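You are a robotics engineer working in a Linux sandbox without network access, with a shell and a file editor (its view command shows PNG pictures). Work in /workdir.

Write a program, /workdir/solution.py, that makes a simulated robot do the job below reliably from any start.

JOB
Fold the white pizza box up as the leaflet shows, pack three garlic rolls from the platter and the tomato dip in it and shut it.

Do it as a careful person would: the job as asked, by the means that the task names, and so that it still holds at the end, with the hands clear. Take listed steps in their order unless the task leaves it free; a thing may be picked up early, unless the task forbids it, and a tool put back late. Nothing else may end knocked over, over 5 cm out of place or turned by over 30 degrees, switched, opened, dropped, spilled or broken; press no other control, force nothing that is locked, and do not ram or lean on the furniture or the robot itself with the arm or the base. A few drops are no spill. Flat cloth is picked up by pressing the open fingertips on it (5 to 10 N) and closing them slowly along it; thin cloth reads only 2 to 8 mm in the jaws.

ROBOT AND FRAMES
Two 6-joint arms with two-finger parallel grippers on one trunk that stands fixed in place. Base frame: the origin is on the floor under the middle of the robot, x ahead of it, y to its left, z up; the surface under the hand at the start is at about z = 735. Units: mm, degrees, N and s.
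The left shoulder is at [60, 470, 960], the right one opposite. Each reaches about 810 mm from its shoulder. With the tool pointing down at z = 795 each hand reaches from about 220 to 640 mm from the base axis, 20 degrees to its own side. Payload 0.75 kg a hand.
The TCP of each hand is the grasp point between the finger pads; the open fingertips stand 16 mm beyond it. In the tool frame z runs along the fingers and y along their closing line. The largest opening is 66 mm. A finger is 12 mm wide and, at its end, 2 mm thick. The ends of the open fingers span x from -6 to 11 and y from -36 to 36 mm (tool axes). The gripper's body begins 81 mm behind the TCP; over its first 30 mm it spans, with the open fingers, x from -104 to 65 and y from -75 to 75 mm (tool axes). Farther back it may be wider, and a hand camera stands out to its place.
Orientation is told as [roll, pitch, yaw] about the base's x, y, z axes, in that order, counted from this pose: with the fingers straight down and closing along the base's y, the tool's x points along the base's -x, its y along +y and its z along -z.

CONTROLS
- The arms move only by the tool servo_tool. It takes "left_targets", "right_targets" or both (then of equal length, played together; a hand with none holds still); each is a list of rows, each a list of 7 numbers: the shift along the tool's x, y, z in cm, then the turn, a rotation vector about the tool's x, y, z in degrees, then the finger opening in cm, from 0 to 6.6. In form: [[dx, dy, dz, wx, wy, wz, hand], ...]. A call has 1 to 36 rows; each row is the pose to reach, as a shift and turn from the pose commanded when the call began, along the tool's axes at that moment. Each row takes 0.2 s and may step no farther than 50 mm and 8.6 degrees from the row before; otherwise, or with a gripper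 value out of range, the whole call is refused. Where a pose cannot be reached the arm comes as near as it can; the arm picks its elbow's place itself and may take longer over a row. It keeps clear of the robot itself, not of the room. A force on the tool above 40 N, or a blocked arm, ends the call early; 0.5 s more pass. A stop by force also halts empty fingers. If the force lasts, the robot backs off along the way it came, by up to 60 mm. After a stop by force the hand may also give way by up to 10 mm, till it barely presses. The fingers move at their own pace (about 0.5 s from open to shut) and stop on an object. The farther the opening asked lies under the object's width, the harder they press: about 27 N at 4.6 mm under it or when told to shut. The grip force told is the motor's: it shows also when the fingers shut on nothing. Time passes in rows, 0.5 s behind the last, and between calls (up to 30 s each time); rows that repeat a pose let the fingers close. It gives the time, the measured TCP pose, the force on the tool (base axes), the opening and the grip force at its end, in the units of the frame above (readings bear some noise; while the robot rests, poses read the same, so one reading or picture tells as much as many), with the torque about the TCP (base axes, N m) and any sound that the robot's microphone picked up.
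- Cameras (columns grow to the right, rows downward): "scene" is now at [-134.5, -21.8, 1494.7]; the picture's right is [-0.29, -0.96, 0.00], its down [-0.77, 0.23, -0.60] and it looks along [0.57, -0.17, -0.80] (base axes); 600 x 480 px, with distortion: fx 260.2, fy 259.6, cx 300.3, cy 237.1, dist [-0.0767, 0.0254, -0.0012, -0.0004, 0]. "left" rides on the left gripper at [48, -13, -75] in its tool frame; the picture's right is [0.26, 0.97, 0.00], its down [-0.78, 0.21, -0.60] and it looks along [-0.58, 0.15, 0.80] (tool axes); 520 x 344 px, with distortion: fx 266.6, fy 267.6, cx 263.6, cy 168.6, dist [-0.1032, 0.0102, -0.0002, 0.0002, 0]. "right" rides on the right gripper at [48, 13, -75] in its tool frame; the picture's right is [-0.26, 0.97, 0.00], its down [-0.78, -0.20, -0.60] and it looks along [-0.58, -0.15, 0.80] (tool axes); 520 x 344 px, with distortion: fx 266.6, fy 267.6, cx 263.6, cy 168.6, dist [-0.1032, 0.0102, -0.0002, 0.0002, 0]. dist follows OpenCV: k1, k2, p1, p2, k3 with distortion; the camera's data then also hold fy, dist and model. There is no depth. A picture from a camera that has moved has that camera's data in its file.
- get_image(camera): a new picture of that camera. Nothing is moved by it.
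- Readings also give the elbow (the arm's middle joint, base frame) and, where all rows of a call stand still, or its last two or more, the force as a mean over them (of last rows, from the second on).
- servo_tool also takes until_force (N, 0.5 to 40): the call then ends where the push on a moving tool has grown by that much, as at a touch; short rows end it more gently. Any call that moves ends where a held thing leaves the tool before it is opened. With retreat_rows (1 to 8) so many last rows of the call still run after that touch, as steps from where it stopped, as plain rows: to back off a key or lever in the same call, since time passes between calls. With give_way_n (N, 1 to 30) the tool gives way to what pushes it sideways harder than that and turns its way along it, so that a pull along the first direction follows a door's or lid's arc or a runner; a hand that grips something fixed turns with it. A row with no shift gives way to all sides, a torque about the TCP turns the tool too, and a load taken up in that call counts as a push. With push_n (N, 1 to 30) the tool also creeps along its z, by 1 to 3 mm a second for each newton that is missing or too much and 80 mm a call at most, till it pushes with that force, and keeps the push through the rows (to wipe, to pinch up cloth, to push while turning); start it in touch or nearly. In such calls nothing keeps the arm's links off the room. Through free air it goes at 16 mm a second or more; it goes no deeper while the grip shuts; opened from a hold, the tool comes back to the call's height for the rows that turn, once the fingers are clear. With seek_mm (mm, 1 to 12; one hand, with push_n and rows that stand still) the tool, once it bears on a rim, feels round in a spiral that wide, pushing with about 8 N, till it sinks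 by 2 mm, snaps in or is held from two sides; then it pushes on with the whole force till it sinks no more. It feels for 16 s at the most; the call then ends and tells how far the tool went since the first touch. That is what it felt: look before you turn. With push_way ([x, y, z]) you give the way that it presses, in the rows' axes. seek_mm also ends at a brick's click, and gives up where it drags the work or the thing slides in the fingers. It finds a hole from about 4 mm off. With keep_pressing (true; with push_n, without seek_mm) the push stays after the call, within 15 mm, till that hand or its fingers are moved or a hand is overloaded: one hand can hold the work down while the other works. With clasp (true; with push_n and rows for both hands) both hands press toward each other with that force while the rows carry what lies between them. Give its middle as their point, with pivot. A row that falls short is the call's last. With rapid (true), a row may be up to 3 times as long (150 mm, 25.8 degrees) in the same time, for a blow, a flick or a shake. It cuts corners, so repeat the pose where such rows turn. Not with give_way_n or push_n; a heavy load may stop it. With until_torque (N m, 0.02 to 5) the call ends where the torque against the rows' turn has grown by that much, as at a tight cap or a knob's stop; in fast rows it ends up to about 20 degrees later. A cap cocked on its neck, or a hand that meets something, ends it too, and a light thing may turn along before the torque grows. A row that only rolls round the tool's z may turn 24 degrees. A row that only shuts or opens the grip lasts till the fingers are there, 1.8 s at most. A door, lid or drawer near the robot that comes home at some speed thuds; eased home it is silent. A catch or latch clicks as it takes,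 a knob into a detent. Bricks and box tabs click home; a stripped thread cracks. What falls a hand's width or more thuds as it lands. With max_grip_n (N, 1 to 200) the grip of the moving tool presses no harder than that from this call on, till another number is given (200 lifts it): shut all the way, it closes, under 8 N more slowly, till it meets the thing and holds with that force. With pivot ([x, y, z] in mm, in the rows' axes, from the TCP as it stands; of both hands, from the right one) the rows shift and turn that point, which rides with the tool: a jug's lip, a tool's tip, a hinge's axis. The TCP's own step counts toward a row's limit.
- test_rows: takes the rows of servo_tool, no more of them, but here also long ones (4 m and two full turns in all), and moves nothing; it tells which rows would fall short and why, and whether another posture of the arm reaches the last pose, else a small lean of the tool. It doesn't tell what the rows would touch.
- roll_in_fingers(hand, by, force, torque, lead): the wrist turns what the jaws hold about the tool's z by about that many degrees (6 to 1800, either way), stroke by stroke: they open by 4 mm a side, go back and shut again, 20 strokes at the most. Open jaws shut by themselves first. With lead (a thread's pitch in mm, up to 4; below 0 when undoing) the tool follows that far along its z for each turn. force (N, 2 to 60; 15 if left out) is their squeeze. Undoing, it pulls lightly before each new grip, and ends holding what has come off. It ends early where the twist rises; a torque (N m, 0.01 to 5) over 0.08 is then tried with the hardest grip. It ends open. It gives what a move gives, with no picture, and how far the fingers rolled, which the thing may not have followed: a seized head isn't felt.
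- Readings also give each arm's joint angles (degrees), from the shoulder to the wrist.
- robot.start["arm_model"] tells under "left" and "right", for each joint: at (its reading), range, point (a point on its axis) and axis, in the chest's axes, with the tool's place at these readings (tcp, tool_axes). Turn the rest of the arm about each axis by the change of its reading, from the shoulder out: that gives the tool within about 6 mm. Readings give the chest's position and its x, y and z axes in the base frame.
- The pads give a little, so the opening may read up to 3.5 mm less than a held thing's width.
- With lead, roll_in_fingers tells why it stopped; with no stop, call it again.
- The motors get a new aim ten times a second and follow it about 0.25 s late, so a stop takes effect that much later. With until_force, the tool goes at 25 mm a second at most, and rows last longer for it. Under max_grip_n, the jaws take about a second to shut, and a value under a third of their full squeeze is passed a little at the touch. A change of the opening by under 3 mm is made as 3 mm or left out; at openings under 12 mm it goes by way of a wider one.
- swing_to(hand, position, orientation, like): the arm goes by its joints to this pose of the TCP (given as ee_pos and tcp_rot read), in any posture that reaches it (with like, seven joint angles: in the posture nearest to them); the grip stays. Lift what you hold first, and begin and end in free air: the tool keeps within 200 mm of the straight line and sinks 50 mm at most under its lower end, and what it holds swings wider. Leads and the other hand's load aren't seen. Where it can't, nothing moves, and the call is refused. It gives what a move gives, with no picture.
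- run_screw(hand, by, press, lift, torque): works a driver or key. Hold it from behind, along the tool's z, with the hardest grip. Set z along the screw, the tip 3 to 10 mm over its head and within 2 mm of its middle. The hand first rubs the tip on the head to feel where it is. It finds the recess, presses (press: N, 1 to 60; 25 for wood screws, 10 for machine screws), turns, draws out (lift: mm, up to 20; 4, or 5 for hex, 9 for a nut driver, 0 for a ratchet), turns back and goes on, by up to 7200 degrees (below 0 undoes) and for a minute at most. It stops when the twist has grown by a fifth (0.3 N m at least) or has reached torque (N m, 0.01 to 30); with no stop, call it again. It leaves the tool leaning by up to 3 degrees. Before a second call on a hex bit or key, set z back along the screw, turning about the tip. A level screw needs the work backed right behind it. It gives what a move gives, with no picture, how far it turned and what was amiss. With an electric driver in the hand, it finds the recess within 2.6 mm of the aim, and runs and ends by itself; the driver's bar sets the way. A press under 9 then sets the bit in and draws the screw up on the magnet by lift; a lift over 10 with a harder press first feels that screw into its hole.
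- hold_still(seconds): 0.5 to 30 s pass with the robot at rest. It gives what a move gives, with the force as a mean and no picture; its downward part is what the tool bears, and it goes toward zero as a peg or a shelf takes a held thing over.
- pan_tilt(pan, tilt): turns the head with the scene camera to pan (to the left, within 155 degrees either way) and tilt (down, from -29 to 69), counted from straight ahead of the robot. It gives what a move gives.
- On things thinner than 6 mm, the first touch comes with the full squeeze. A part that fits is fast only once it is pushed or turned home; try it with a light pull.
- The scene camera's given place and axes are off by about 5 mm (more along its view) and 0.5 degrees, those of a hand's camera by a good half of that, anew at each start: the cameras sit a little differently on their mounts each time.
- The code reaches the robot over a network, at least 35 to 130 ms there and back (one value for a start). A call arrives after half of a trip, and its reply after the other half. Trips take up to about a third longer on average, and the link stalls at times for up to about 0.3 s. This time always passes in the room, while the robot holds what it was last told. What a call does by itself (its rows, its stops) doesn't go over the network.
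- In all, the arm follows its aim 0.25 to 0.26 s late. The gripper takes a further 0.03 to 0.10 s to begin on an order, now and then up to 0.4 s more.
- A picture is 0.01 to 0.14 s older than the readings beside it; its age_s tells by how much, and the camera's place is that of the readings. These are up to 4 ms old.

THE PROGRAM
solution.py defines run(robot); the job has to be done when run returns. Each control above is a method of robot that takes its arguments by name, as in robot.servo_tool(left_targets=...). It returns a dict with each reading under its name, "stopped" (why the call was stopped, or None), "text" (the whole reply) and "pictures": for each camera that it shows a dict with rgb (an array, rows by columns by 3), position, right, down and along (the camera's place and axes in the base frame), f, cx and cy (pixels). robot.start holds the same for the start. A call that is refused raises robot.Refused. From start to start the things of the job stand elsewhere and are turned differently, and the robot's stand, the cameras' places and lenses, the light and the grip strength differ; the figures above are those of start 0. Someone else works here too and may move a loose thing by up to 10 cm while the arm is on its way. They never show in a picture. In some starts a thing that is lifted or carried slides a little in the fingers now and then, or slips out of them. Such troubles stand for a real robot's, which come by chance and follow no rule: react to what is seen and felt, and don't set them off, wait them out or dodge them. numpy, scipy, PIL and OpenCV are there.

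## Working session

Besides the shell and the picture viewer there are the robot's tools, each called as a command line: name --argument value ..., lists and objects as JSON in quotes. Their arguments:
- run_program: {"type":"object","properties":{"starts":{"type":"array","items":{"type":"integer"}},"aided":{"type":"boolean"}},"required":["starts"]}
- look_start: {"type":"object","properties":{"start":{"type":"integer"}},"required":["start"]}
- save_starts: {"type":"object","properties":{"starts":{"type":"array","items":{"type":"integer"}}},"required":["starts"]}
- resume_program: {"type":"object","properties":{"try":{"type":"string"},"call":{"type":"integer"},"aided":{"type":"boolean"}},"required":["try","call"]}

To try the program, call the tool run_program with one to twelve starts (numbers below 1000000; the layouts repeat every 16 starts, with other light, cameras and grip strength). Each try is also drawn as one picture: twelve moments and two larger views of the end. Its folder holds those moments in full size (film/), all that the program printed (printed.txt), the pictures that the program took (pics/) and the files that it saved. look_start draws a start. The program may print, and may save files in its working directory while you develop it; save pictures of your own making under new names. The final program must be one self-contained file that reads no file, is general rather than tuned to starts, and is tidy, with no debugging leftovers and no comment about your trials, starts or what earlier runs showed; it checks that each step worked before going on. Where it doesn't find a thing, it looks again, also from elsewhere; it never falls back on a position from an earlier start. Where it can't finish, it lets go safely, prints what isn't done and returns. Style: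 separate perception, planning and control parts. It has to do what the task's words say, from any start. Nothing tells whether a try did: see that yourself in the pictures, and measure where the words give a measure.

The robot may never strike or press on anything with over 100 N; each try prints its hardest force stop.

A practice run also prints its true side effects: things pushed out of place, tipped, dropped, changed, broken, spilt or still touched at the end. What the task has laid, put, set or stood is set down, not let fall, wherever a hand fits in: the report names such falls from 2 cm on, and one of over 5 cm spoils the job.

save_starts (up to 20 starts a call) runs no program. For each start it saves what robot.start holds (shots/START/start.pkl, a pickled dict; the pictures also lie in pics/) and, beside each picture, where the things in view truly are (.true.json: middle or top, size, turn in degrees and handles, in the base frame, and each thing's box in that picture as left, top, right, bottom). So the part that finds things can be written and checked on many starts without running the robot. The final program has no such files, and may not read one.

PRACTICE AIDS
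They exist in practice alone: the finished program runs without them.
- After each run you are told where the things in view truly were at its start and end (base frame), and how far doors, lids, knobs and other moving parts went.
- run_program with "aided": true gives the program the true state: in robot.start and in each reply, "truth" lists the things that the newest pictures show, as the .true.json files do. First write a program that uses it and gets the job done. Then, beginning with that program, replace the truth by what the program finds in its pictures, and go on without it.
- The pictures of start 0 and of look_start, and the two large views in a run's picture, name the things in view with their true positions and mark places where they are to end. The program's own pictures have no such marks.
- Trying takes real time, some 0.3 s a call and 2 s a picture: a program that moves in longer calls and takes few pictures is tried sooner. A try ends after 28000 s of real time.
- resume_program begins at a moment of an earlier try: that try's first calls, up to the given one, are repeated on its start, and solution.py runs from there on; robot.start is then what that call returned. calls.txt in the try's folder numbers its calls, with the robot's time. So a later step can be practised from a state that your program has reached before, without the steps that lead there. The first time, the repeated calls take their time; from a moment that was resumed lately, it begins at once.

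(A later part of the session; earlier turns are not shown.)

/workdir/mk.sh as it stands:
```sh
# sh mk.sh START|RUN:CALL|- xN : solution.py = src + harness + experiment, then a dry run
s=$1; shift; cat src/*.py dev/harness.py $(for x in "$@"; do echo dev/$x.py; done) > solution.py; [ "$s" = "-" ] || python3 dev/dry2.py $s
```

```bash
cd /workdir && cat src/d_arm.py src/e_track.py
```

```text
# ----------------------------------------------------------------------------------------------
# Control: the soft arms
# ----------------------------------------------------------------------------------------------

JOINTS = [0, 1, 3, 4, 5, 6]
COMPLIANCE = vec(0.5, 0.2, 0.35, 0.8, 0.7, 3.0)      # degrees that each joint gives to a newton metre
SAG = vec(0.0, 1.85, 1.8, 3.5, 3.5, 0.0)             # degrees that it sinks for a metre of lever
LAG = vec(0.27, 0.68, 0.5, 0.22, 0.26, 0.3)          # degrees that friction keeps it behind its aim
WIDE = 66.0
TIP = vec(3.5, 0, 15.7)


class Pose:
    """A pose of the tool, with the finger opening and the force that it is to exert there."""

    def __init__(self, place, axes, opening, force=(0, 0, 0)):
        self.place, self.axes = np.array(place, float), np.array(axes, float)
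        self.opening, self.force = float(opening), np.array(force, float)

    @staticmethod
    def at_tip(tip, axes, opening, finger=0, force=(0, 0, 0)):
        """The pose that has a fingertip (-1 or +1 along the tool's y; 0 for their middle) at `tip`."""
        return Pose(tip - axes @ (TIP + EY * finger * opening / 2), axes, opening, force)

    def tip(self, finger=0):
        return self.place + self.axes @ (TIP + EY * finger * self.opening / 2)

    def but(self, shift=(0, 0, 0), opening=None, force=None):
        return Pose(self.place + shift, self.axes, self.opening if opening is None else opening,
                    self.force if force is None else force)

    def towards(self, other, share):
        return Pose(self.place + share * (other.place - self.place),
                    self.axes @ turn(share * turn_of(self.axes.T @ other.axes)),
                    self.opening + share * (other.opening - self.opening), self.force + share * (other.force - self.force))

    def steps_to(self, other, step, swing):
        distance, angle = np.linalg.norm(other.place - self.place), np.linalg.norm(turn_of(self.axes.T @ other.axes))
        return max(1, int(np.ceil(max(distance / step, angle / swing) - 1e-6)))


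class Chain:
    """The kinematics of one arm."""

    def __init__(self, model, chest):
        self.zero, self.range = np.array(model["at"])[JOINTS], np.array(model["range"])[JOINTS]
        self.points = np.array(model["point"])[JOINTS] + chest
        self.axes = np.array([unit(axis) for axis in np.array(model["axis"])[JOINTS]])
        self.tcp = np.array(model["tcp"]) + chest
        self.tool = Rotation.from_matrix(np.array(model["tool_axes"]).T).as_matrix()
        self.shoulder = self.points[1]

    def forward(self, joints):
        """The tool's place and axes, and a point on each joint's axis with that axis."""
        rotation, shift, points, axes = np.eye(3), np.zeros(3), [], []
        for point, axis, angle in zip(self.points, self.axes, joints - self.zero):
            points.append(rotation @ point + shift)
            axes.append(rotation @ axis)
            step = turn(axis * angle)
            shift, rotation = shift + rotation @ (point - step @ point), rotation @ step
        return rotation @ self.tcp + shift, rotation @ self.tool, np.array(points), np.array(axes)

    def jacobian(self, joints):
        place, axes, points, directions = self.forward(joints)
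        return place, axes, np.r_[np.cross(directions, place - points).T, directions.T]

    def inverse(self, place, axes, joints):
        """The joint angles near `joints` for a pose, and by how much they miss it."""
        weights = vec(1, 1, 1, 200, 200, 200)
        for _ in range(40):
            now, now_axes, jacobian = self.jacobian(joints)
            miss = np.r_[place - now, np.radians(turn_of(axes @ now_axes.T))] * weights
            if np.linalg.norm(miss) < 0.05:
                break
            jacobian = jacobian * weights[:, None]
            change = np.linalg.solve(jacobian.T @ jacobian + 25 * np.eye(6), jacobian.T @ miss)
            change *= min(1.0, 0.4 / max(np.abs(change).max(), 1e-9))
            joints = np.clip(joints + np.degrees(change), *self.range.T)
        return joints, np.linalg.norm(miss)

    def give(self, joints, force, torque=(0, 0, 0)):
        """How far the joints stand from their aim under their own weight and a load on the tool."""
        _, _, jacobian = self.jacobian(joints)
        return SAG * (jacobian[:3].T @ -UP) / 1000 + COMPLIANCE * (jacobian.T @ np.r_[np.asarray(force) / 1000, torque])


class Arm:
    """One arm: its readings, how far its hand truly lies from them, and the aim that it was last given."""

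    def __init__(self, name, start):
        self.name = name
        self.chain = Chain(start["arm_model"][name], np.array(start["chest position"]))
        self.offsets, self.shift = np.zeros(6), np.zeros(3)
        self.lag = np.zeros(6)
        self.read(start)
        self.recover_aim(self.reading.opening, False)

    def read(self, reply):
        self.reading = Pose(reply[self.name + "_ee_pos"], tool_axes(reply[self.name + "_tcp_rot"]), reply[self.name + "_gripper_width"])
        self.joints = self.chain.inverse(self.reading.place, self.reading.axes, np.array(reply[self.name + "_joint angles"])[JOINTS])[0]
        self.force, self.torque = np.array(reply[self.name + "_force"]), np.array(reply[self.name + "_wrist_torque"])
        self.grip = reply[self.name + "_grip_force"]

    @property
    def pose(self):
        """Where the hand truly is."""
        return self.pose_at(self.joints, self.reading.opening)

    def pose_at(self, joints, opening, force=(0, 0, 0)):
        place, axes, _, _ = self.chain.forward(joints + self.offsets)
        return Pose(place + self.shift, axes, opening, force)

    def joints_for(self, pose, near=None):
        joints, miss = self.chain.inverse(pose.place - self.shift, pose.axes, (self.joints if near is None else near) + self.offsets)
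        return joints - self.offsets, miss

    def calibrate(self, offsets, shift):
        joints = self.joints_for(self.goal)[0]
        self.offsets, self.shift = offsets.copy(), shift.copy()
        self.goal = self.pose_at(joints, self.goal.opening, self.goal.force)

    def aims(self, path):
        """The poses to command so that the soft arm passes through `path`."""
        joints, aims = self.joints_for(self.goal)[0], []
        for pose in path:
            before, joints = joints, self.joints_for(pose, joints)[0]
            self.lag = np.clip(self.lag + 5 * (joints - before), -LAG, LAG)
            place, axes, _, _ = self.chain.forward(joints - self.chain.give(joints, -pose.force) + self.lag + self.trim)
            aims.append(Pose(place, axes, pose.opening))
        return aims

    def rows(self, aims):
        start = self.aim
        return [[*map(float, start.axes.T @ (aim.place - start.place) / 10), *map(float, turn_of(start.axes.T @ aim.axes)),
                 float(np.clip(aim.opening, 0, WIDE)) / 10] for aim in aims]

    def recover_aim(self, opening, let_go):
        """After a call that ended off its last row: reckon the aim from the readings."""
        joints = self.joints if let_go else self.joints - self.chain.give(self.joints, self.force, self.torque) + self.lag
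        self.trim = np.zeros(6)
        self.aim = Pose(*self.chain.forward(joints)[:2], opening)
        self.goal = self.pose.but(opening=opening)

    def miss(self):
        """How far the fingertips stand from their goal."""
        return self.goal.tip() - self.pose.tip()

    def anchor(self):
        """In free air: go on from where the hand has got to, and take what it has missed into the coming aims."""
        aimed = self.chain.inverse(self.aim.place, self.aim.axes, self.joints)[0]
        self.trim = np.clip(aimed - self.joints + self.chain.give(self.joints, np.zeros(3)) - self.lag, -2.5, 2.5)
        self.goal = self.pose.but(opening=self.goal.opening)


class Motion:
    """Plays paths of true poses on the robot."""

    def __init__(self, robot, start):
        self.robot = robot
        self.arms = {name: Arm(name, start) for name in HANDS}
        self.stopped, self.clicks = None, 0

    def take(self, reply):
        for arm in self.arms.values():
            arm.read(reply)
        self.stopped = reply["stopped"]
        self.clicks += str(reply.get("sound") or "").count("click")

    def play(self, step=30.0, swing=6.5, hold=0, left=None, right=None, **options):
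        """Move one hand or both through their poses. Gives whether they got through."""
        paths = {}
        for name, poses in (("left", left), ("right", right)):
            if poses:
                paths[name] = []
                for a, b in zip([self.arms[name].goal, *poses], poses):
                    count = a.steps_to(b, step, swing)
                    paths[name] += [a.towards(b, (i + 1) / count) for i in range(count)]
        length = max(map(len, paths.values())) + hold
        plans = {}
        for name, path in paths.items():
            path += [path[-1]] * (length - len(path))
            plans[name] = self.eased(self.arms[name], path)
        length = max(map(len, plans.values()))
        for plan in plans.values():
            plan += [plan[-1]] * (length - len(plan))
        for first in range(0, length, 36):
            parts = {name: plan[first:first + 36] for name, plan in plans.items()}
            targets = {name + "_targets": self.arms[name].rows([aim for _, aim in part]) for name, part in parts.items()}
            reply = self.robot.servo_tool(**targets, **options)
            self.take(reply)
            short = "out of reach" in reply["text"]
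            for name, part in parts.items():
                arm = self.arms[name]
                arm.goal, arm.aim = part[-1]
                if self.stopped or short:
                    arm.recover_aim(arm.aim.opening, "measured one" in str(self.stopped))
            if self.stopped or short:
                return False
        return True

    @staticmethod
    def eased(arm, path):
        """Pairs of pose and aim, with further rows wherever the aims lie too far apart."""
        plan, last = [], arm.aim
        for pose, aim in zip(path, arm.aims(path)):
            count = last.steps_to(aim, 48, 8.3)
            plan += [(pose, last.towards(aim, (i + 1) / count)) for i in range(count)]
            last = aim
        return plan

    def move(self, arm, poses, **options):
        return self.play(**{arm.name: poses}, **options)

    def settle(self, arm, pose, within=1.5, tries=3):
        """Go to a pose in free air, and correct till the fingertips stand there."""
        for _ in range(tries):
            arm.anchor()
            if np.linalg.norm(pose.tip() - arm.pose.tip()) < within:
                break
            if not self.move(arm, [pose], step=15):
                return False
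        return True


# ----------------------------------------------------------------------------------------------
# Perception: one running estimate of the box, of the cameras' mounts and of the arms' errors
# ----------------------------------------------------------------------------------------------

class Tracker:
    """A Kalman filter over the box's place, the scene camera's mount, and for each arm its joint
    offsets, the shift of its base and its camera's mount."""
    PART = {"scene": slice(3, 9), "left": slice(9, 24), "right": slice(24, 39)}
    HAND_SPREAD = vec(0.8, 0.8, 0.8, 2.5, 2, 2.5, 4, 4, 3, 3, 2, 3.3, 0.3, 0.3, 0.3)
    SCENE_SPREAD = vec(4, 4, 7, 0.5, 0.5, 0.5)
    VIEW_SPREAD = vec(0.8, 0.8, 0.8, 0.2, 0.2, 0.2)

    def __init__(self, robot, arms):
        self.robot, self.arms = robot, arms
        self.state = np.zeros(39)
        self.doubt = np.diag(np.r_[300, 300, 90, self.SCENE_SPREAD, self.HAND_SPREAD, self.HAND_SPREAD] ** 2)
        self.angles = {name: 0.0 for name in PANELS}

    @property
    def box(self):
        return Box(*self.state[:3], self.angles)

    def expect(self, box=None, shift=0.0, yaw=0.0):
        """The box has been handled: it should now be as given, give or take."""
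        if box is not None:
            self.state[:3], self.angles = (box.x, box.y, box.yaw), dict(box.angles)
        self.doubt[:3, :3] += np.diag(vec(shift, shift, yaw) ** 2)

    def update(self, slopes, noise, change, remaining=None):
        """Take in a measurement of `slopes @ state`, or, with `remaining`, a finished fit of it."""
        expected = slopes @ self.doubt @ slopes.T + noise
        gain = self.doubt @ slopes.T @ np.linalg.inv(expected)
        self.state = self.state + gain @ change
        self.doubt = self.doubt - gain @ (expected if remaining is None else expected - remaining) @ gain.T
        for name, arm in self.arms.items():
            part = self.state[self.PART[name]]
            arm.calibrate(part[:6], part[6:9])

    def see_fingers(self, name, picture):
        """Find a hand camera's mount from a picture of its open fingers."""
        hand = self.arms[name].reading
        view = View(picture)
        shift, contrast = camera_shift(view, hand)
        if contrast > 0.4:
            lever = TIP - hand.axes.T @ (view.place - hand.place)
            slopes = np.zeros((3, 39))
            slopes[:, self.PART[name]][:, 9:] = np.c_[np.eye(3), -np.radians(cross_matrix(lever))]
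            self.update(slopes, np.diag(vec(0.5, 0.4, 0.8) ** 2), shift - slopes @ self.state)
        return contrast > 0.4

    def view(self, camera, picture=None):
        """A picture with its camera where it truly is; `slopes` tells how that depends on the state."""
        picture = picture or self.robot.get_image(camera=camera)["pictures"][camera]
        view, part = View(picture), self.state[self.PART[camera]]
        if camera == "scene":
            slopes = block_diag(view.axes, view.axes)
            view.error = slopes @ part
        else:
            arm = self.arms[camera]
            read, true = arm.reading, arm.pose
            rotation = true.axes @ turn(part[12:]) @ read.axes.T
            lever = view.place - read.place
            place = true.place + true.axes @ (read.axes.T @ lever + part[9:12])
            view.pivot = read.place
            view.error = np.r_[place - read.place - rotation @ lever, turn_of(rotation)]
            jacobian = arm.chain.jacobian(arm.joints + arm.offsets)[2]
            slopes = np.block([[np.radians(jacobian[:3]), np.eye(3), true.axes, np.radians(cross_matrix(lever)) @ true.axes],
                               [jacobian[3:], np.zeros((3, 6)), true.axes]])
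        view.slopes = np.zeros((9, 39))
        view.slopes[:3, :3], view.slopes[3:, self.PART[camera]] = np.eye(3), slopes
        return view

    def fit(self, view, creases, start):
        noise = np.diag(np.r_[0.01, 0.01, 0.01, self.VIEW_SPREAD] ** 2)
        doubt = view.slopes @ self.doubt @ view.slopes.T + noise
        error = view.error.copy()
        fit = Fit(self.box, view, doubt, {}, start, (12, 8, 5, 3)) if not creases else None
        if creases:
            steady = Fit(start, view, doubt, creases, start, (12, 8, 5))
            start = steady.box.but(self.angles)
            for name, spread in creases.items():
                start = search_angle(start, view, name, spread) if spread > 4 else start
            view.error = error
        else:
            start = fit.box
        view.error = error
        fit = Fit(self.box, view, doubt, creases, start, (8, 5, 3, 2, 2))
        fit.noise = noise
        view.error = error
        return fit

    def take(self, view, fit):
        """Take a fit in if it is good."""
        self.last = view, fit
        if fit.count < 25 or fit.share < 0.45:
            return False
        self.update(view.slopes, fit.noise, fit.change, fit.covariance[:9, :9])
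        self.angles = dict(fit.box.angles)
        view.error = fit.error
        return True

    def look(self, camera, creases=None, reach=0, picture=None):
        """Bring the estimate up to date with a picture. `creases` names the angles in doubt, with their spread."""
        view, box = self.view(camera, picture), self.box
        view.classify(Sight(box, view).points)
        start = search_pose(box, view, reach, reach / 6, np.linspace(-reach / 4, reach / 4, 7)) if reach else box
        return self.take(view, self.fit(view, creases or {}, start))

    def find(self, picture=None):
        """Search the table for the box with the scene camera, about where it was last known."""
        view, box = self.view("scene", picture), self.box
        view.classify(table_grid((box.x, box.y), 220))
        coarse = search_pose(box, view, 160, 16, range(-48, 49, 6))
        start = search_pose(coarse, view, 16, 4, range(-6, 7, 2))
        known = self.state.copy(), self.doubt.copy()
        self.expect(start, 60, 20)
        if self.take(view, self.fit(view, {}, start)):
            return True
        self.state, self.doubt = known
        return False
```

```bash
cd /workdir && cat src/f_skills.py dev/harness.py dev/x2.py dev/dry2.py dev/vis.py
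```

```text
# ----------------------------------------------------------------------------------------------
# Planning: poses about the box
# ----------------------------------------------------------------------------------------------

BENCH = (400.0, 175.0, 7.0)
PARKED = {"left": Pose.at_tip(vec(320, 380, TABLE + 200), tool(-25), WIDE), "right": Pose.at_tip(vec(320, -300, TABLE + 220), tool(30), WIDE)}


class Failed(Exception):
    """A step could not be done."""


def set_after(angle):
    """The angle that a crease keeps after it has been bent this far."""
    return max(0.0, 0.63 * (angle - 18))


def watching(point, heading, height=150.0, pitch=-15.0):
    """A pose from which the hand camera has `point` in the middle of its picture."""
    axes = tool(heading, pitch)
    along = axes @ vec(-0.62, 0, 0.79)
    camera = point + along * (height + 90) / along[2]
    return Pose(camera - axes @ vec(48, 0, -75), axes, WIDE)


class Crease:
    """A crease whose parent lies flat on the table, and the poses of a hand that works on it. The inner
    fingertip stands on the parent, `inset` short of the crease; the hand leans inward about it."""

    def __init__(self, box, name, heading, along=0.0):
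        panel = PANELS[name]
        self.length = 52.0 if name == "inner" else panel.length
        self.out, self.axis = box.axes @ panel.out, box.axes @ panel.axis
        self.point = box.world(panel.hinge + UP * CARD / 2) + self.axis * along
        self.upright = tool(box.yaw + heading)
        self.inner = -int(np.sign(self.upright[:, 1] @ self.out))

    def pose(self, inset, lean, opening, height=0.0, force=(0, 0, 0)):
        return Pose.at_tip(self.point - self.out * inset + UP * height, turn(self.axis * lean) @ self.upright, opening, self.inner, force)

    def stand_at(self, tip, inset):
        """Go on from where the inner fingertip has come down."""
        self.point = tip + self.out * inset


def on_lid(box, height=0.0, force=(0, 0, 0), y=-215.0):
    """The right hand with its fingertips on the flat lid."""
    return Pose.at_tip(box.world((0, y, CARD + 3 + height)), tool(62 + box.yaw / 3, 36), 40, 0, force)


def panel_point(box, name, x, y, face=0.0):
    """Where a point of the flat blank has got to; `face` is +1 on the inner side of the card, -1 on the outer."""
    rotation, shift = box.frames()[name]
    return rotation @ vec(x, y, CARD / 2 * (1 + face)) + shift


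# ----------------------------------------------------------------------------------------------
# Control: the folds
# ----------------------------------------------------------------------------------------------

class Folder:
    def __init__(self, robot, start):
        self.motion = Motion(robot, start)
        self.left, self.right = (self.motion.arms[name] for name in HANDS)
        self.tracker = Tracker(robot, self.motion.arms)
        self.play, self.move, self.settle = self.motion.play, self.motion.move, self.motion.settle

    @property
    def box(self):
        return self.tracker.box

    def note(self, *words, **more):
        pass

    def rise(self, arm, height, opening=None):
        self.move(arm, [arm.goal.but(UP * height, opening, (0, 0, 0))], step=20)

    def inspect(self, arm, pose, creases=None, reach=0):
        self.move(arm, [pose], hold=1)
        seen = self.tracker.look(arm.name, creases, reach)
        self.note("inspect")
        return seen

    def survey(self, start):
        """Find the blank, and learn each arm's errors from two views of it."""
        for name in HANDS:
            self.tracker.see_fingers(name, start["pictures"][name])
        self.tracker.expect(Box(405, 195, 22))
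        if not self.tracker.find(start["pictures"]["scene"]):
            raise Failed("the blank was not found")
        self.note("scene")
        for heading, height in ((-50, 190), (-5, 130)):
            self.inspect(self.left, watching(self.box.world((0, 70, 0)), self.box.yaw / 2 + heading, height), reach=24)
        self.move(self.left, [PARKED["left"]])
        for heading, height in ((20, 170), (65, 110)):
            self.inspect(self.right, watching(self.box.world((0, -220, 0)), heading, height, 5), reach=24)

    def place(self, x, y, yaw):
        """Slide the flat-lidded box over the table, one hand pressed on its floor and one on its lid."""
        for _ in range(3):
            box = self.box
            if np.hypot(box.x - x, box.y - y) < 12 and abs(box.yaw - yaw) < 4:
                return
            goal = Box(x, y, yaw, box.angles)

            def poses(at, height=0.0, press=0.0, pull=0.0):
                floor = Pose.at_tip(at.world((0, 30, CARD + height)), tool(at.yaw / 2 - 40, 8), 40)
                hands = {"left": floor, "right": on_lid(at, height)}
                ways = {"left": goal.world((0, 30, 0)) - box.world((0, 30, 0)), "right": on_lid(goal).place - on_lid(box).place}
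                return {name: hands[name].but(force=pull * ways[name] / max(np.linalg.norm(ways[name]), 10) - UP * press) for name in HANDS}

            def together(*stages, **options):
                return self.play(**{name: [stage[name] for stage in stages] for name in HANDS}, **options)

            together(poses(box, 100), poses(box, 20))
            self.left.anchor(), self.right.anchor()
            together(poses(box), poses(box, 0, 16), step=10, hold=1)
            self.note("pressed"), self.note("pressed", arm=self.right)
            count = max(a.steps_to(b, 7, 2.5) for a, b in zip(poses(box).values(), poses(goal).values()))
            between = [Box(*(vec(box.x, box.y, box.yaw) * (1 - t) + vec(x, y, yaw) * t)) for t in np.linspace(0, 1, count + 1)]
            together(*(poses(at, 0, 16, 5) for at in between), hold=1)
            self.note("dragged"), self.note("dragged", arm=self.right)
            together(poses(goal), poses(goal, 100))
            self.tracker.expect(goal, 15, 6)
            self.play(left=[watching(goal.world((0, 40, 0)), yaw - 40)], right=[PARKED["right"]], hold=1)
            self.tracker.look("left", reach=36)
            self.note("after drag")

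    def stroke(self, name, heading, along=0.0, goal=90.0):
        """Bend a crease further with one hand: one fingertip holds the parent down, the other takes the free edge."""
        arm, angle = self.left, self.box.angles[name]
        crease = Crease(self.box, name, heading, along)
        reach = crease.length * cos_sin(angle)[0] + CARD / 2 * cos_sin(angle)[1]
        flatten = angle > 58
        inset = 3.5 if name == "inner" else min(WIDE - reach - 5, 42 if flatten else 12)
        wide = min(WIDE, reach + inset + 9)
        level = -np.degrees(CARD / wide) if angle < 12 else 0.0
        low = crease.length * cos_sin(angle)[1] + 12
        self.move(arm, [crease.pose(inset, level, wide, low + 4)], step=15)
        self.settle(arm, crease.pose(inset, level, wide, low), 2.0, 1)
        arm.anchor()
        press = -UP * 25
        self.move(arm, [crease.pose(inset, level, wide, 10), crease.pose(inset, level, wide), crease.pose(inset, level, wide, 0, press / 2),
                        crease.pose(inset, level, wide, 0, press)], step=8, hold=1)
        self.note("down", crease, inset)
        crease.stand_at(arm.pose.tip(crease.inner), inset)

        def hold(lean, opening, asked=None, pull=3.0, share=1.0):
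            force = share * press - crease.out * pull
            return crease.pose(inset, lean, opening, 0, force).but(opening=opening if asked is None else max(asked, 0))

        def lift(leans, swing):
            for lean in leans:
                chord = arm.reading.opening
                went = self.move(arm, [hold(lean, chord, chord - 14)], swing=swing)
                self.note("lean %d" % lean, crease, inset)
                if not went or arm.grip < 3:
                    break
            return lean

        def close(lean, opening, pull=3.0):
            steps = [*np.arange(arm.reading.opening - 5, opening + 2, -5), opening]
            self.move(arm, [hold(lean, g, pull=pull) for g in steps], hold=2, max_grip_n=22)
            self.note("close", crease, inset)
            return arm.reading.opening < opening + 10

        chord = reach + inset
        if angle < 3:
            self.move(arm, [hold(level, chord, chord - 14, 0)], hold=4, max_grip_n=7)
            chord = arm.reading.opening
            self.move(arm, [hold(level + 2, chord, chord - 14)], swing=1, hold=1, max_grip_n=15)
            self.note("squeeze", crease, inset)
            lean = lift((14, 21, 28), 1.5)
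            reached = lean + 2
        elif flatten:
            lean = 30
            self.move(arm, [hold(lean, wide, pull=0)], swing=4)
            self.note("lean", crease, inset)
            close(lean, 36)
            close(lean, 17, 7)
            reached = 155
        else:
            self.move(arm, [hold(level, chord, chord - 14, 0)], hold=4, max_grip_n=13)
            self.note("squeeze", crease, inset)
            lean = lift((18,), 3) if angle < 36 else 0
            if angle > 20 and goal > 45 and close(lean, inset + 4):
                self.move(arm, [hold(a, inset * cos_sin(a)[0] + CARD, 0) for a in np.arange(lean + 3, 48, 4)], swing=4.5, hold=1)
                self.note("over", crease, inset)
                lean, reached = 46, 130
            else:
                lean = lift((36, min(54, goal / 0.63 + 18 - angle)), 3)
                reached = angle + lean + 3
        opening = arm.reading.opening
        self.move(arm, [hold(lean, g, pull=0, share=0.4) for g in np.linspace(opening, WIDE, 5)]
                  + [hold(0, WIDE, pull=0, share=0.3), crease.pose(inset, 0, WIDE, 25), crease.pose(inset, 0, WIDE, 70)], step=20)
        self.tracker.expect(self.box.but({name: max(angle, set_after(reached))}), 6, 2)
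        self.tracker.look("left", {name: 12})
        self.note("set")

    def fold_flat(self, name, heading, goal, along=0.0):
        crease = Crease(self.box, name, heading, along)
        self.move(self.left, [crease.pose(6, 0, WIDE, 110), crease.pose(6, 0, WIDE, 60)], hold=1)
        self.tracker.look("left")
        self.note("hover " + name)
        for _ in range(6):
            if self.box.angles[name] >= goal - 6:
                break
            self.stroke(name, heading, along, goal)
        self.rise(self.left, 40)

    def press_down(self, arm, pose, force):
        """Hold the work down at `pose`, coming from above."""
        self.move(arm, [pose.but(UP * 90), pose.but(UP * 20)])
        arm.anchor()
        self.move(arm, [pose, pose.but(force=-UP * force / 2)], step=10, hold=1)
        self.move(arm, [arm.pose.but(opening=pose.opening, force=-UP * force)])
        self.note("hold", arm=arm)

    def sweep_ear(self, name):
        """Push an ear round with the shut fingers, well past square so that it springs back to it."""
        arm, box = self.left, self.box
        panel, side = PANELS[name], PANELS[name].parent
        axes = tool(box.yaw - 15) if panel.out[1] > 0 else turn(-box.axes[:, 0] * 8) @ tool(box.yaw)

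        def stick(angle, gap=0.0, height=0.0):
            bent = box.but({name: angle})
            normal = bent.frames()[name][0][:, 2]
            point = panel_point(bent, name, np.sign(panel.hinge[0]) * 119, panel.hinge[1] + 37 * panel.out[1], -1) - normal * (10 + gap)
            return Pose.at_tip(vec(*point[:2], TABLE + 28 + height), axes, 0, 0, normal * (1, 1, 0) * (gap == 0) * angle / 35)

        start = box.angles[name]
        self.move(arm, [stick(start, 14, 75), stick(start, 14, 45)])
        arm.anchor()
        self.move(arm, [stick(start, 14)], step=15)
        for a, b in ((start, 90), (90, 140), (140, 170)):
            self.move(arm, [stick(angle) for angle in np.arange(a, b + 1, 10.0)])
            self.note("ear %d" % b)
        self.move(arm, [stick(angle) for angle in (150, 125, 100)] + [stick(80, 6), stick(80, 6, 60), stick(80, 6, 80).but(opening=WIDE)])
        self.tracker.expect(box.but({name: 85}), 4, 2)
        self.inspect(arm, watching(box.world((panel.hinge[0] * 0.4, panel.hinge[1] * 0.5, 0)), box.yaw, 150, -25), {name: 12, side: 4})

    def fold_ears(self):
        self.press_down(self.right, on_lid(self.box), 26)
        for name in ("near front ear", "far front ear", "far back ear", "near back ear"):
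            self.sweep_ear(name)
        self.rise(self.right, 90)


# ---------------- development harness (not part of the final program) ----------------
import pickle, sys, time
np.set_printoptions(precision=1, suppress=True, linewidth=220)
TRUE={'right side':'near side','left side':'far side','right front ear':'near front ear','left front ear':'far front ear','right back ear':'near back ear','left back ear':'far back ear','front wall':'front','wall top':'top','inner wall':'inner','back wall':'back','lid':'lid','right lid wing':'near wing','left lid wing':'far wing','lid flap':'flap'}
ABBR={'near side':'Sn','far side':'Sf','near front ear':'Efn','far front ear':'Eff','near back ear':'Ebn','far back ear':'Ebf','front':'F','top':'T','inner':'I','back':'B','lid':'L','near wing':'Wn','far wing':'Wf','flap':'P','floor':'_'}
def true_box(things,old=None):
    b=old.copy() if old else Box(0,0,0); b.z=getattr(old,'z',0); b.tilt=getattr(old,'tilt',0)
    for t in things or []:
        if t['name']=='white pizza box': b.x,b.y,b.yaw=*t['centre'][:2],wrap(t['yaw']+180); b.z=t['centre'][2]-736; b.tilt=t['tilt']
        elif t['name'][16:] in TRUE: b.angles[TRUE[t['name'][16:]]]=t['now']
    return b
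def fmt(b,only=None):
    return '(%.0f,%.0f,%.0f%s) '%(b.x,b.y,b.yaw,' z%d t%d'%(b.z,b.tilt) if getattr(b,'z',0)>1 or getattr(b,'tilt',0)>1 else '')+' '.join('%s=%.0f'%(ABBR[k],v) for k,v in b.angles.items() if abs(v)>1.5 and (only is None or k in only))
class Logged:
    def __init__(s,robot):
        s._r=robot; s.start=robot.start; s.Refused=robot.Refused; s.log=[]; s.n=0; s.truth=true_box(robot.start.get('truth')); s.time=robot.start.get('time',0)
        s.log.append(('start',{},robot.start,None))
    def __getattr__(s,name):
        f=getattr(s._r,name)
        def call(**k):
            r=f(**k); s.n+=name!='test_rows'; s.truth=true_box(r.get('truth'),s.truth); s.time=r.get('time',s.time)
            fr=sys._getframe(1); st=[]
            while fr and len(st)<7:
                st.append('%s:%d'%(fr.f_code.co_name,fr.f_lineno)); fr=fr.f_back
            st=[x for x in st if x.split(':')[0] not in('play','move','<lambda>')][:4]
            s.log.append((name,k,r,st))
            if r.get('stopped') and 'as was asked' not in r['stopped']: print('   STOP',s.n,st[:3],r['stopped'][:85])
            for l in r.get('text','').split('\n'):
                if 'out of reach' in l: print('   SHORT',s.n,st[:3],l[:5],l[55:140])
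            if r.get('sound'): print('   SOUND',s.n,r['sound'])
            return r
        return call
    def save(s): pickle.dump(s.log,open('out.pkl','wb'))
class Dev(Folder):
    """prints estimate against truth; with aid=True wrong angles are put right from the truth"""
    aid=True; only=None
    def __init__(s,robot):
        s.R=Logged(robot); st=dict(robot.start); s.dry=st.get('dry'); s.fits=[]
        if 'arm_model' not in st or 'ARM_MODEL' in globals(): st['arm_model']=ARM_MODEL
        Folder.__init__(s,s.R,st); s.start=st; take=s.tracker.take
        def logged_take(view,fit):
            before=s.tracker.box; e0=view.error.copy(); ok=take(view,fit) if not s.dry else True
            s.fits.append((s.R.n,view.place,view.axes,view.pivot,e0,fit.error,(before.x,before.y,before.yaw,before.angles),(fit.box.x,fit.box.y,fit.box.yaw,fit.box.angles),fit.count,fit.share,ok)); s.new=True
            return ok
        s.tracker.take=logged_take; s.new=False
        if s.dry: s.tracker.look=lambda *a,**k: True
    def note(s,tag,crease=None,inset=0,arm=None):
        arm=arm or s.left; t=s.R.truth; b=s.box; line='%3d %3.0fs %s'%(s.R.n,s.R.time,tag)
        if s.new:
            s.new=False; f=s.fits[-1]; line+=' fit %d %.2f%s est %s'%(f[8],f[9],'' if f[10] else ' REJECTED',fmt(b,s.only))
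            for k,v in t.angles.items():
                if abs(v-b.angles[k])>4 and s.aid and not s.dry: s.tracker.angles[k]=v; line+=' FIX '+ABBR[k]
        else:
            A=t.axes.T; p=t.local(arm.pose.tip(crease.inner if crease else 0))
            line+=' tip %s F %s T %s g %.0f/%.0f'%(p.round().astype(int),(A@arm.force).round().astype(int),(A@arm.torque).round(1),arm.reading.opening,arm.grip)
        print(line,'|',fmt(t,s.only))
    def save(s):
        s.R.save(); pickle.dump(dict(fits=s.fits,state=s.tracker.state,doubt=s.tracker.doubt),open('fits.pkl','wb'))
def guarded(f):
    def run(robot):
        D=Dev(robot)
        try: f(D)
        except Exception:
            import traceback; traceback.print_exc(file=sys.stdout if not D.dry else sys.stderr)
        finally: D.save()
    return run
@guarded
def run(D):
    D.survey(D.start); D.place(*BENCH)
    D.fold_flat('near side',-90,86); D.fold_flat('far side',-90,86); D.fold_flat('inner',0,32)
    D.note('MARK'); D.fold_ears(); print(D.tracker.state[9:24],D.tracker.state[24:])
import sys,json,runpy,pickle,os,io,contextlib,glob,traceback; sys.path.insert(0,'dev')
from dry import *
class Fake2(Fake):
    def servo_tool(s,left_targets=None,right_targets=None,**k):
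        for rows in (left_targets,right_targets):
            if rows:
                assert len(rows)<=36; a=np.array([[0]*7]+rows)
                assert np.linalg.norm(np.diff(a[:,:3],axis=0),axis=1).max()<=5.0,'step'
        return Fake.servo_tool(s,left_targets,right_targets,**k)
    def get_image(s,camera):
        r=Fake.get_image(s,camera); r['dry']=True; return r
if __name__=='__main__':
    a=sys.argv[1]
    if ':' in a:
        d=glob.glob('runs/'+a.split(':')[0]+'*')[0]; log=pickle.load(open(d+'/out.pkl','rb')); n=a.split(':')[1]; log=log[:int(n)+1] if n else log
        st=dict([e[2] for e in log if 'left_ee_pos' in e[2]][-1]); st['truth']=log[-1][2]['truth']; N=int(d.split('start')[1])%16
        st['arm_model']=pickle.load(open(f'shots/{N}/start.pkl','rb'))['arm_model']; f=Fake2(N,st)
    else: f=Fake2(int(a)%16)
    f.start['dry']=True
    g=runpy.run_path('solution.py'); os.chdir('tmp')
    with contextlib.redirect_stdout(io.StringIO()): g['run'](f)
    print('dry ok',f.n,'calls')
import sys,pickle,json,glob,time
for f in sorted(glob.glob("src/*.py"))+["dev/harness.py"]: exec(compile(open(f).read(),f,"exec"))
from PIL import Image
def load(run): return pickle.load(open(sorted(glob.glob(f'runs/{run}*'))[-1]+'/out.pkl','rb'))
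def draw(view,box,s=1.5,txt='',crop=None,flip=False):
    im=(255*(view.rgb/255)**.75).astype(np.uint8); im=cv2.resize(im,None,fx=s,fy=s,interpolation=cv2.INTER_CUBIC)
    if box is not None:
        S=Sight(box,view); uv=(view.project(S.points)+.5)*s-.5
        for m,c in((S.outline,(255,0,0)),(S.dark,(0,200,0)),(S.rim,(0,80,255))):
            for u,v in uv[m]:
                if abs(u)<5000 and abs(v)<5000: cv2.circle(im,(int(u*16),int(v*16)),14,c,-1,cv2.LINE_AA,4)
    if crop: im=np.ascontiguousarray(im[int(crop[1]*s):int(crop[3]*s),int(crop[0]*s):int(crop[2]*s)])
    if flip: im=np.ascontiguousarray(im[::-1,::-1])
    cv2.putText(im,txt,(3,14),0,.5,(255,255,0)); return im
def sheet(ims,n,name='tmp/a.jpg'):
    H=max(i.shape[0] for i in ims); W=max(i.shape[1] for i in ims); ims=[np.pad(i,((0,H-i.shape[0]),(0,W-i.shape[1]),(0,0))) for i in ims]
    while len(ims)%n: ims.append(ims[0]*0)
    Image.fromarray(np.vstack([np.hstack(ims[i:i+n]) for i in range(0,len(ims),n)])).save(name,quality=88)
```

```bash
cd /workdir && sh mk.sh 5 x2 2>&1 | tail -20; cat dev/dry.py
```

```text
  !! 15 [('fold_flat', 1014), ('stroke', 975)] {'left platform': 14}
  !! 27 [('stroke', 997), ('lift', 961)] {'left table': -20}
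  !! 28 [('fold_flat', 1014), ('stroke', 1000)] {'left table': -14}
  !! 35 [('fold_flat', 1014), ('stroke', 993)] {'left table': -4}
  !! 36 [('fold_flat', 1014), ('stroke', 1000)] {'left table': 1}
  !! 53 [('stroke', 979), ('lift', 961)] {'left table': 15}
  !! 60 [('stroke', 997), ('lift', 961)] {'left table': -2}
  !! 61 [('stroke', 997), ('lift', 961)] {'left table': -42}
  !! 62 [('fold_flat', 1014), ('stroke', 1000)] {'left table': -32}
  !! 69 [('fold_flat', 1014), ('stroke', 993)] {'left table': -26}
  !! 70 [('fold_flat', 1014), ('stroke', 1000)] {'left table': -17}
  !! 75 [('stroke', 985), ('close', 969)] {'left table': 11}
  !! 76 [('stroke', 986), ('close', 969)] {'left table': 5}
  !! 95 [('stroke', 997), ('lift', 961)] {'left table': -18}
  !! 96 [('fold_flat', 1014), ('stroke', 1000)] {'left table': -14}
  !! 100 [('fold_ears', 1049), ('press_down', 1022)] {'right table': -6}
dry ok 129 calls
import sys,json,runpy; sys.path.insert(0,'dev')
from lib import *; from kin import Kin
BOXES=[((-35,-75,-110),(35,75,-81)),((-125,-21,-150),(-60,21,-92)),((-60,-30,-200),(35,30,-110)),((40,-22,-98),(65,22,-72)),((-25,-50,-81),(25,50,-45))]
def cloud(b,n=4):
    g=np.stack(np.meshgrid(*[np.linspace(b[0][i],b[1][i],n) for i in range(3)]),-1).reshape(-1,3); return g
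PTS=np.vstack([cloud(b,5) for b in BOXES[:4]])
def sdf(P,b):
    c=(V(*b[0])+b[1])/2; e=(V(*b[1])-b[0])/2; q=np.abs(P-c)-e
def body(K,q):
    p,R,P,A=K.fk(q,True); return p,R,PTS@R.T+p,P[2]+np.linspace(0,1,8)[:,None]*(P[4]-P[2])
def gap(a,b):
    d=[]
    for x,y in((a,b),(b,a)):
        L=(x[2]-y[0])@y[1]; F=(x[3]-y[0])@y[1]
        d+=[min(sdf(L,bx).min(),sdf(F,bx).min()-35) for bx in BOXES]
    return min(min(d),np.linalg.norm(a[3][:,None]-b[3],axis=2).min()-70)
class Fake:
    class Refused(Exception): pass
    def __init__(s,n,start=None):
        s.start=start or pickle.load(open(f'shots/{n}/start.pkl','rb'))
        st0=pickle.load(open(f'shots/{n}/start.pkl','rb')); s.pics=st0['pictures']
        s.tr=s.start.get('truth') or json.load(open(f'shots/{n}/pics/000_scene.true.json'))['things']; s.start['truth']=s.tr
        s.K={h:Kin(st0['arm_model'][h]) for h in HANDS}; s.q={h:np.delete(s.start[h+'_joint angles'],2) for h in s.K}
        s.c={h:[np.array(s.start[h+'_ee_pos']),rpy2R(s.start[h+'_tcp_rot']),66] for h in s.K}; s.n=0
    def rep(s):
        r=dict(s.start); r['pictures']={}; r['text']=''; r['stopped']=None; r['sound']=None
        for h in s.K:
            r[h+'_ee_pos']=list(s.c[h][0]); r[h+'_tcp_rot']=list(R2rpy(s.c[h][1])); r[h+'_gripper_width']=max(s.c[h][2],s.fakeg(h)); r[h+'_joint angles']=list(np.insert(s.q[h],2,0)); r[h+'_grip_force']=10
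        return r
    def fakeg(s,h): return 45 if s.c[h][2] in(1,20) else 0
    def servo_tool(s,left_targets=None,right_targets=None,**k):
        s.n+=1; T={h:r for h,r in (('left',left_targets),('right',right_targets)) if r}; c0={h:list(s.c[h]) for h in T}; W={}
        def note(k,v): W[k]=min(W.get(k,999),v)
        for i in range(len(next(iter(T.values())))):
            for h,rows in T.items():
                r=rows[i]; p=c0[h][0]+c0[h][1]@V(*r[:3])*10; R=c0[h][1]@rotv(r[3:6]); s.q[h],e=s.K[h].ik(p,R,s.q[h]); s.c[h]=[p,R,r[6]*10]
                note(h+' ik',16-e*8); note(h+' sing',abs(s.q[h][4])+5); note(h+' elbow',s.q[h][2]-8)
            if i%2==0 or i==len(rows)-1:
                b={h:body(s.K[h],s.q[h]) for h in HANDS}; note('hands',gap(b['left'],b['right']))
                for h in T: note(h+' table',b[h][2][:,2].min()-735+5); note(h+' platform',sdf(b[h][2],((-500,-900,0),(180,900,833))).min())
        bad={k:round(v) for k,v in W.items() if v<15}
        if bad:
            import traceback; fr=[f for f in traceback.extract_stack() if f.filename=='solution.py' and f.name not in('go','mv','<module>','play','move','call','settle')]
            print('  !!',s.n,[(f.name,f.lineno) for f in fr][-2:],bad,file=sys.stderr)
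        return s.rep()
    def swing_to(s,hand,position,orientation,**k):
        s.c[hand][:2]=np.array(position),rpy2R(orientation); s.q[hand],e=s.K[hand].ik(*s.c[hand][:2],s.q[hand])
        if e>1: print('  !! swing',hand,e,file=sys.stderr)
        return s.rep()
    def get_image(s,camera): return dict(stopped=None,text='',truth=s.tr,pictures={camera:s.pics[camera]})
    def hold_still(s,seconds): return s.rep()
    def pan_tilt(s,**k): return s.rep()
if __name__=='__main__':
    import os,io,contextlib,glob
    a=sys.argv[1]
    if ':' in a:
        d=glob.glob('runs/'+a.split(':')[0]+'*')[0]; log=pickle.load(open(d+'/out.pkl','rb')); st=dict([r for _,_,r in log if 'left_ee_pos' in r][-1]); st['truth']=log[-1][2]['truth']
        f=Fake(int(d.split('start')[1])%16,st)
    else: f=Fake(int(a))
    g=runpy.run_path('solution.py'); os.chdir('tmp')
    with contextlib.redirect_stdout(io.StringIO()): g['run'](f)
    print('dry ok',f.n,'calls')
```

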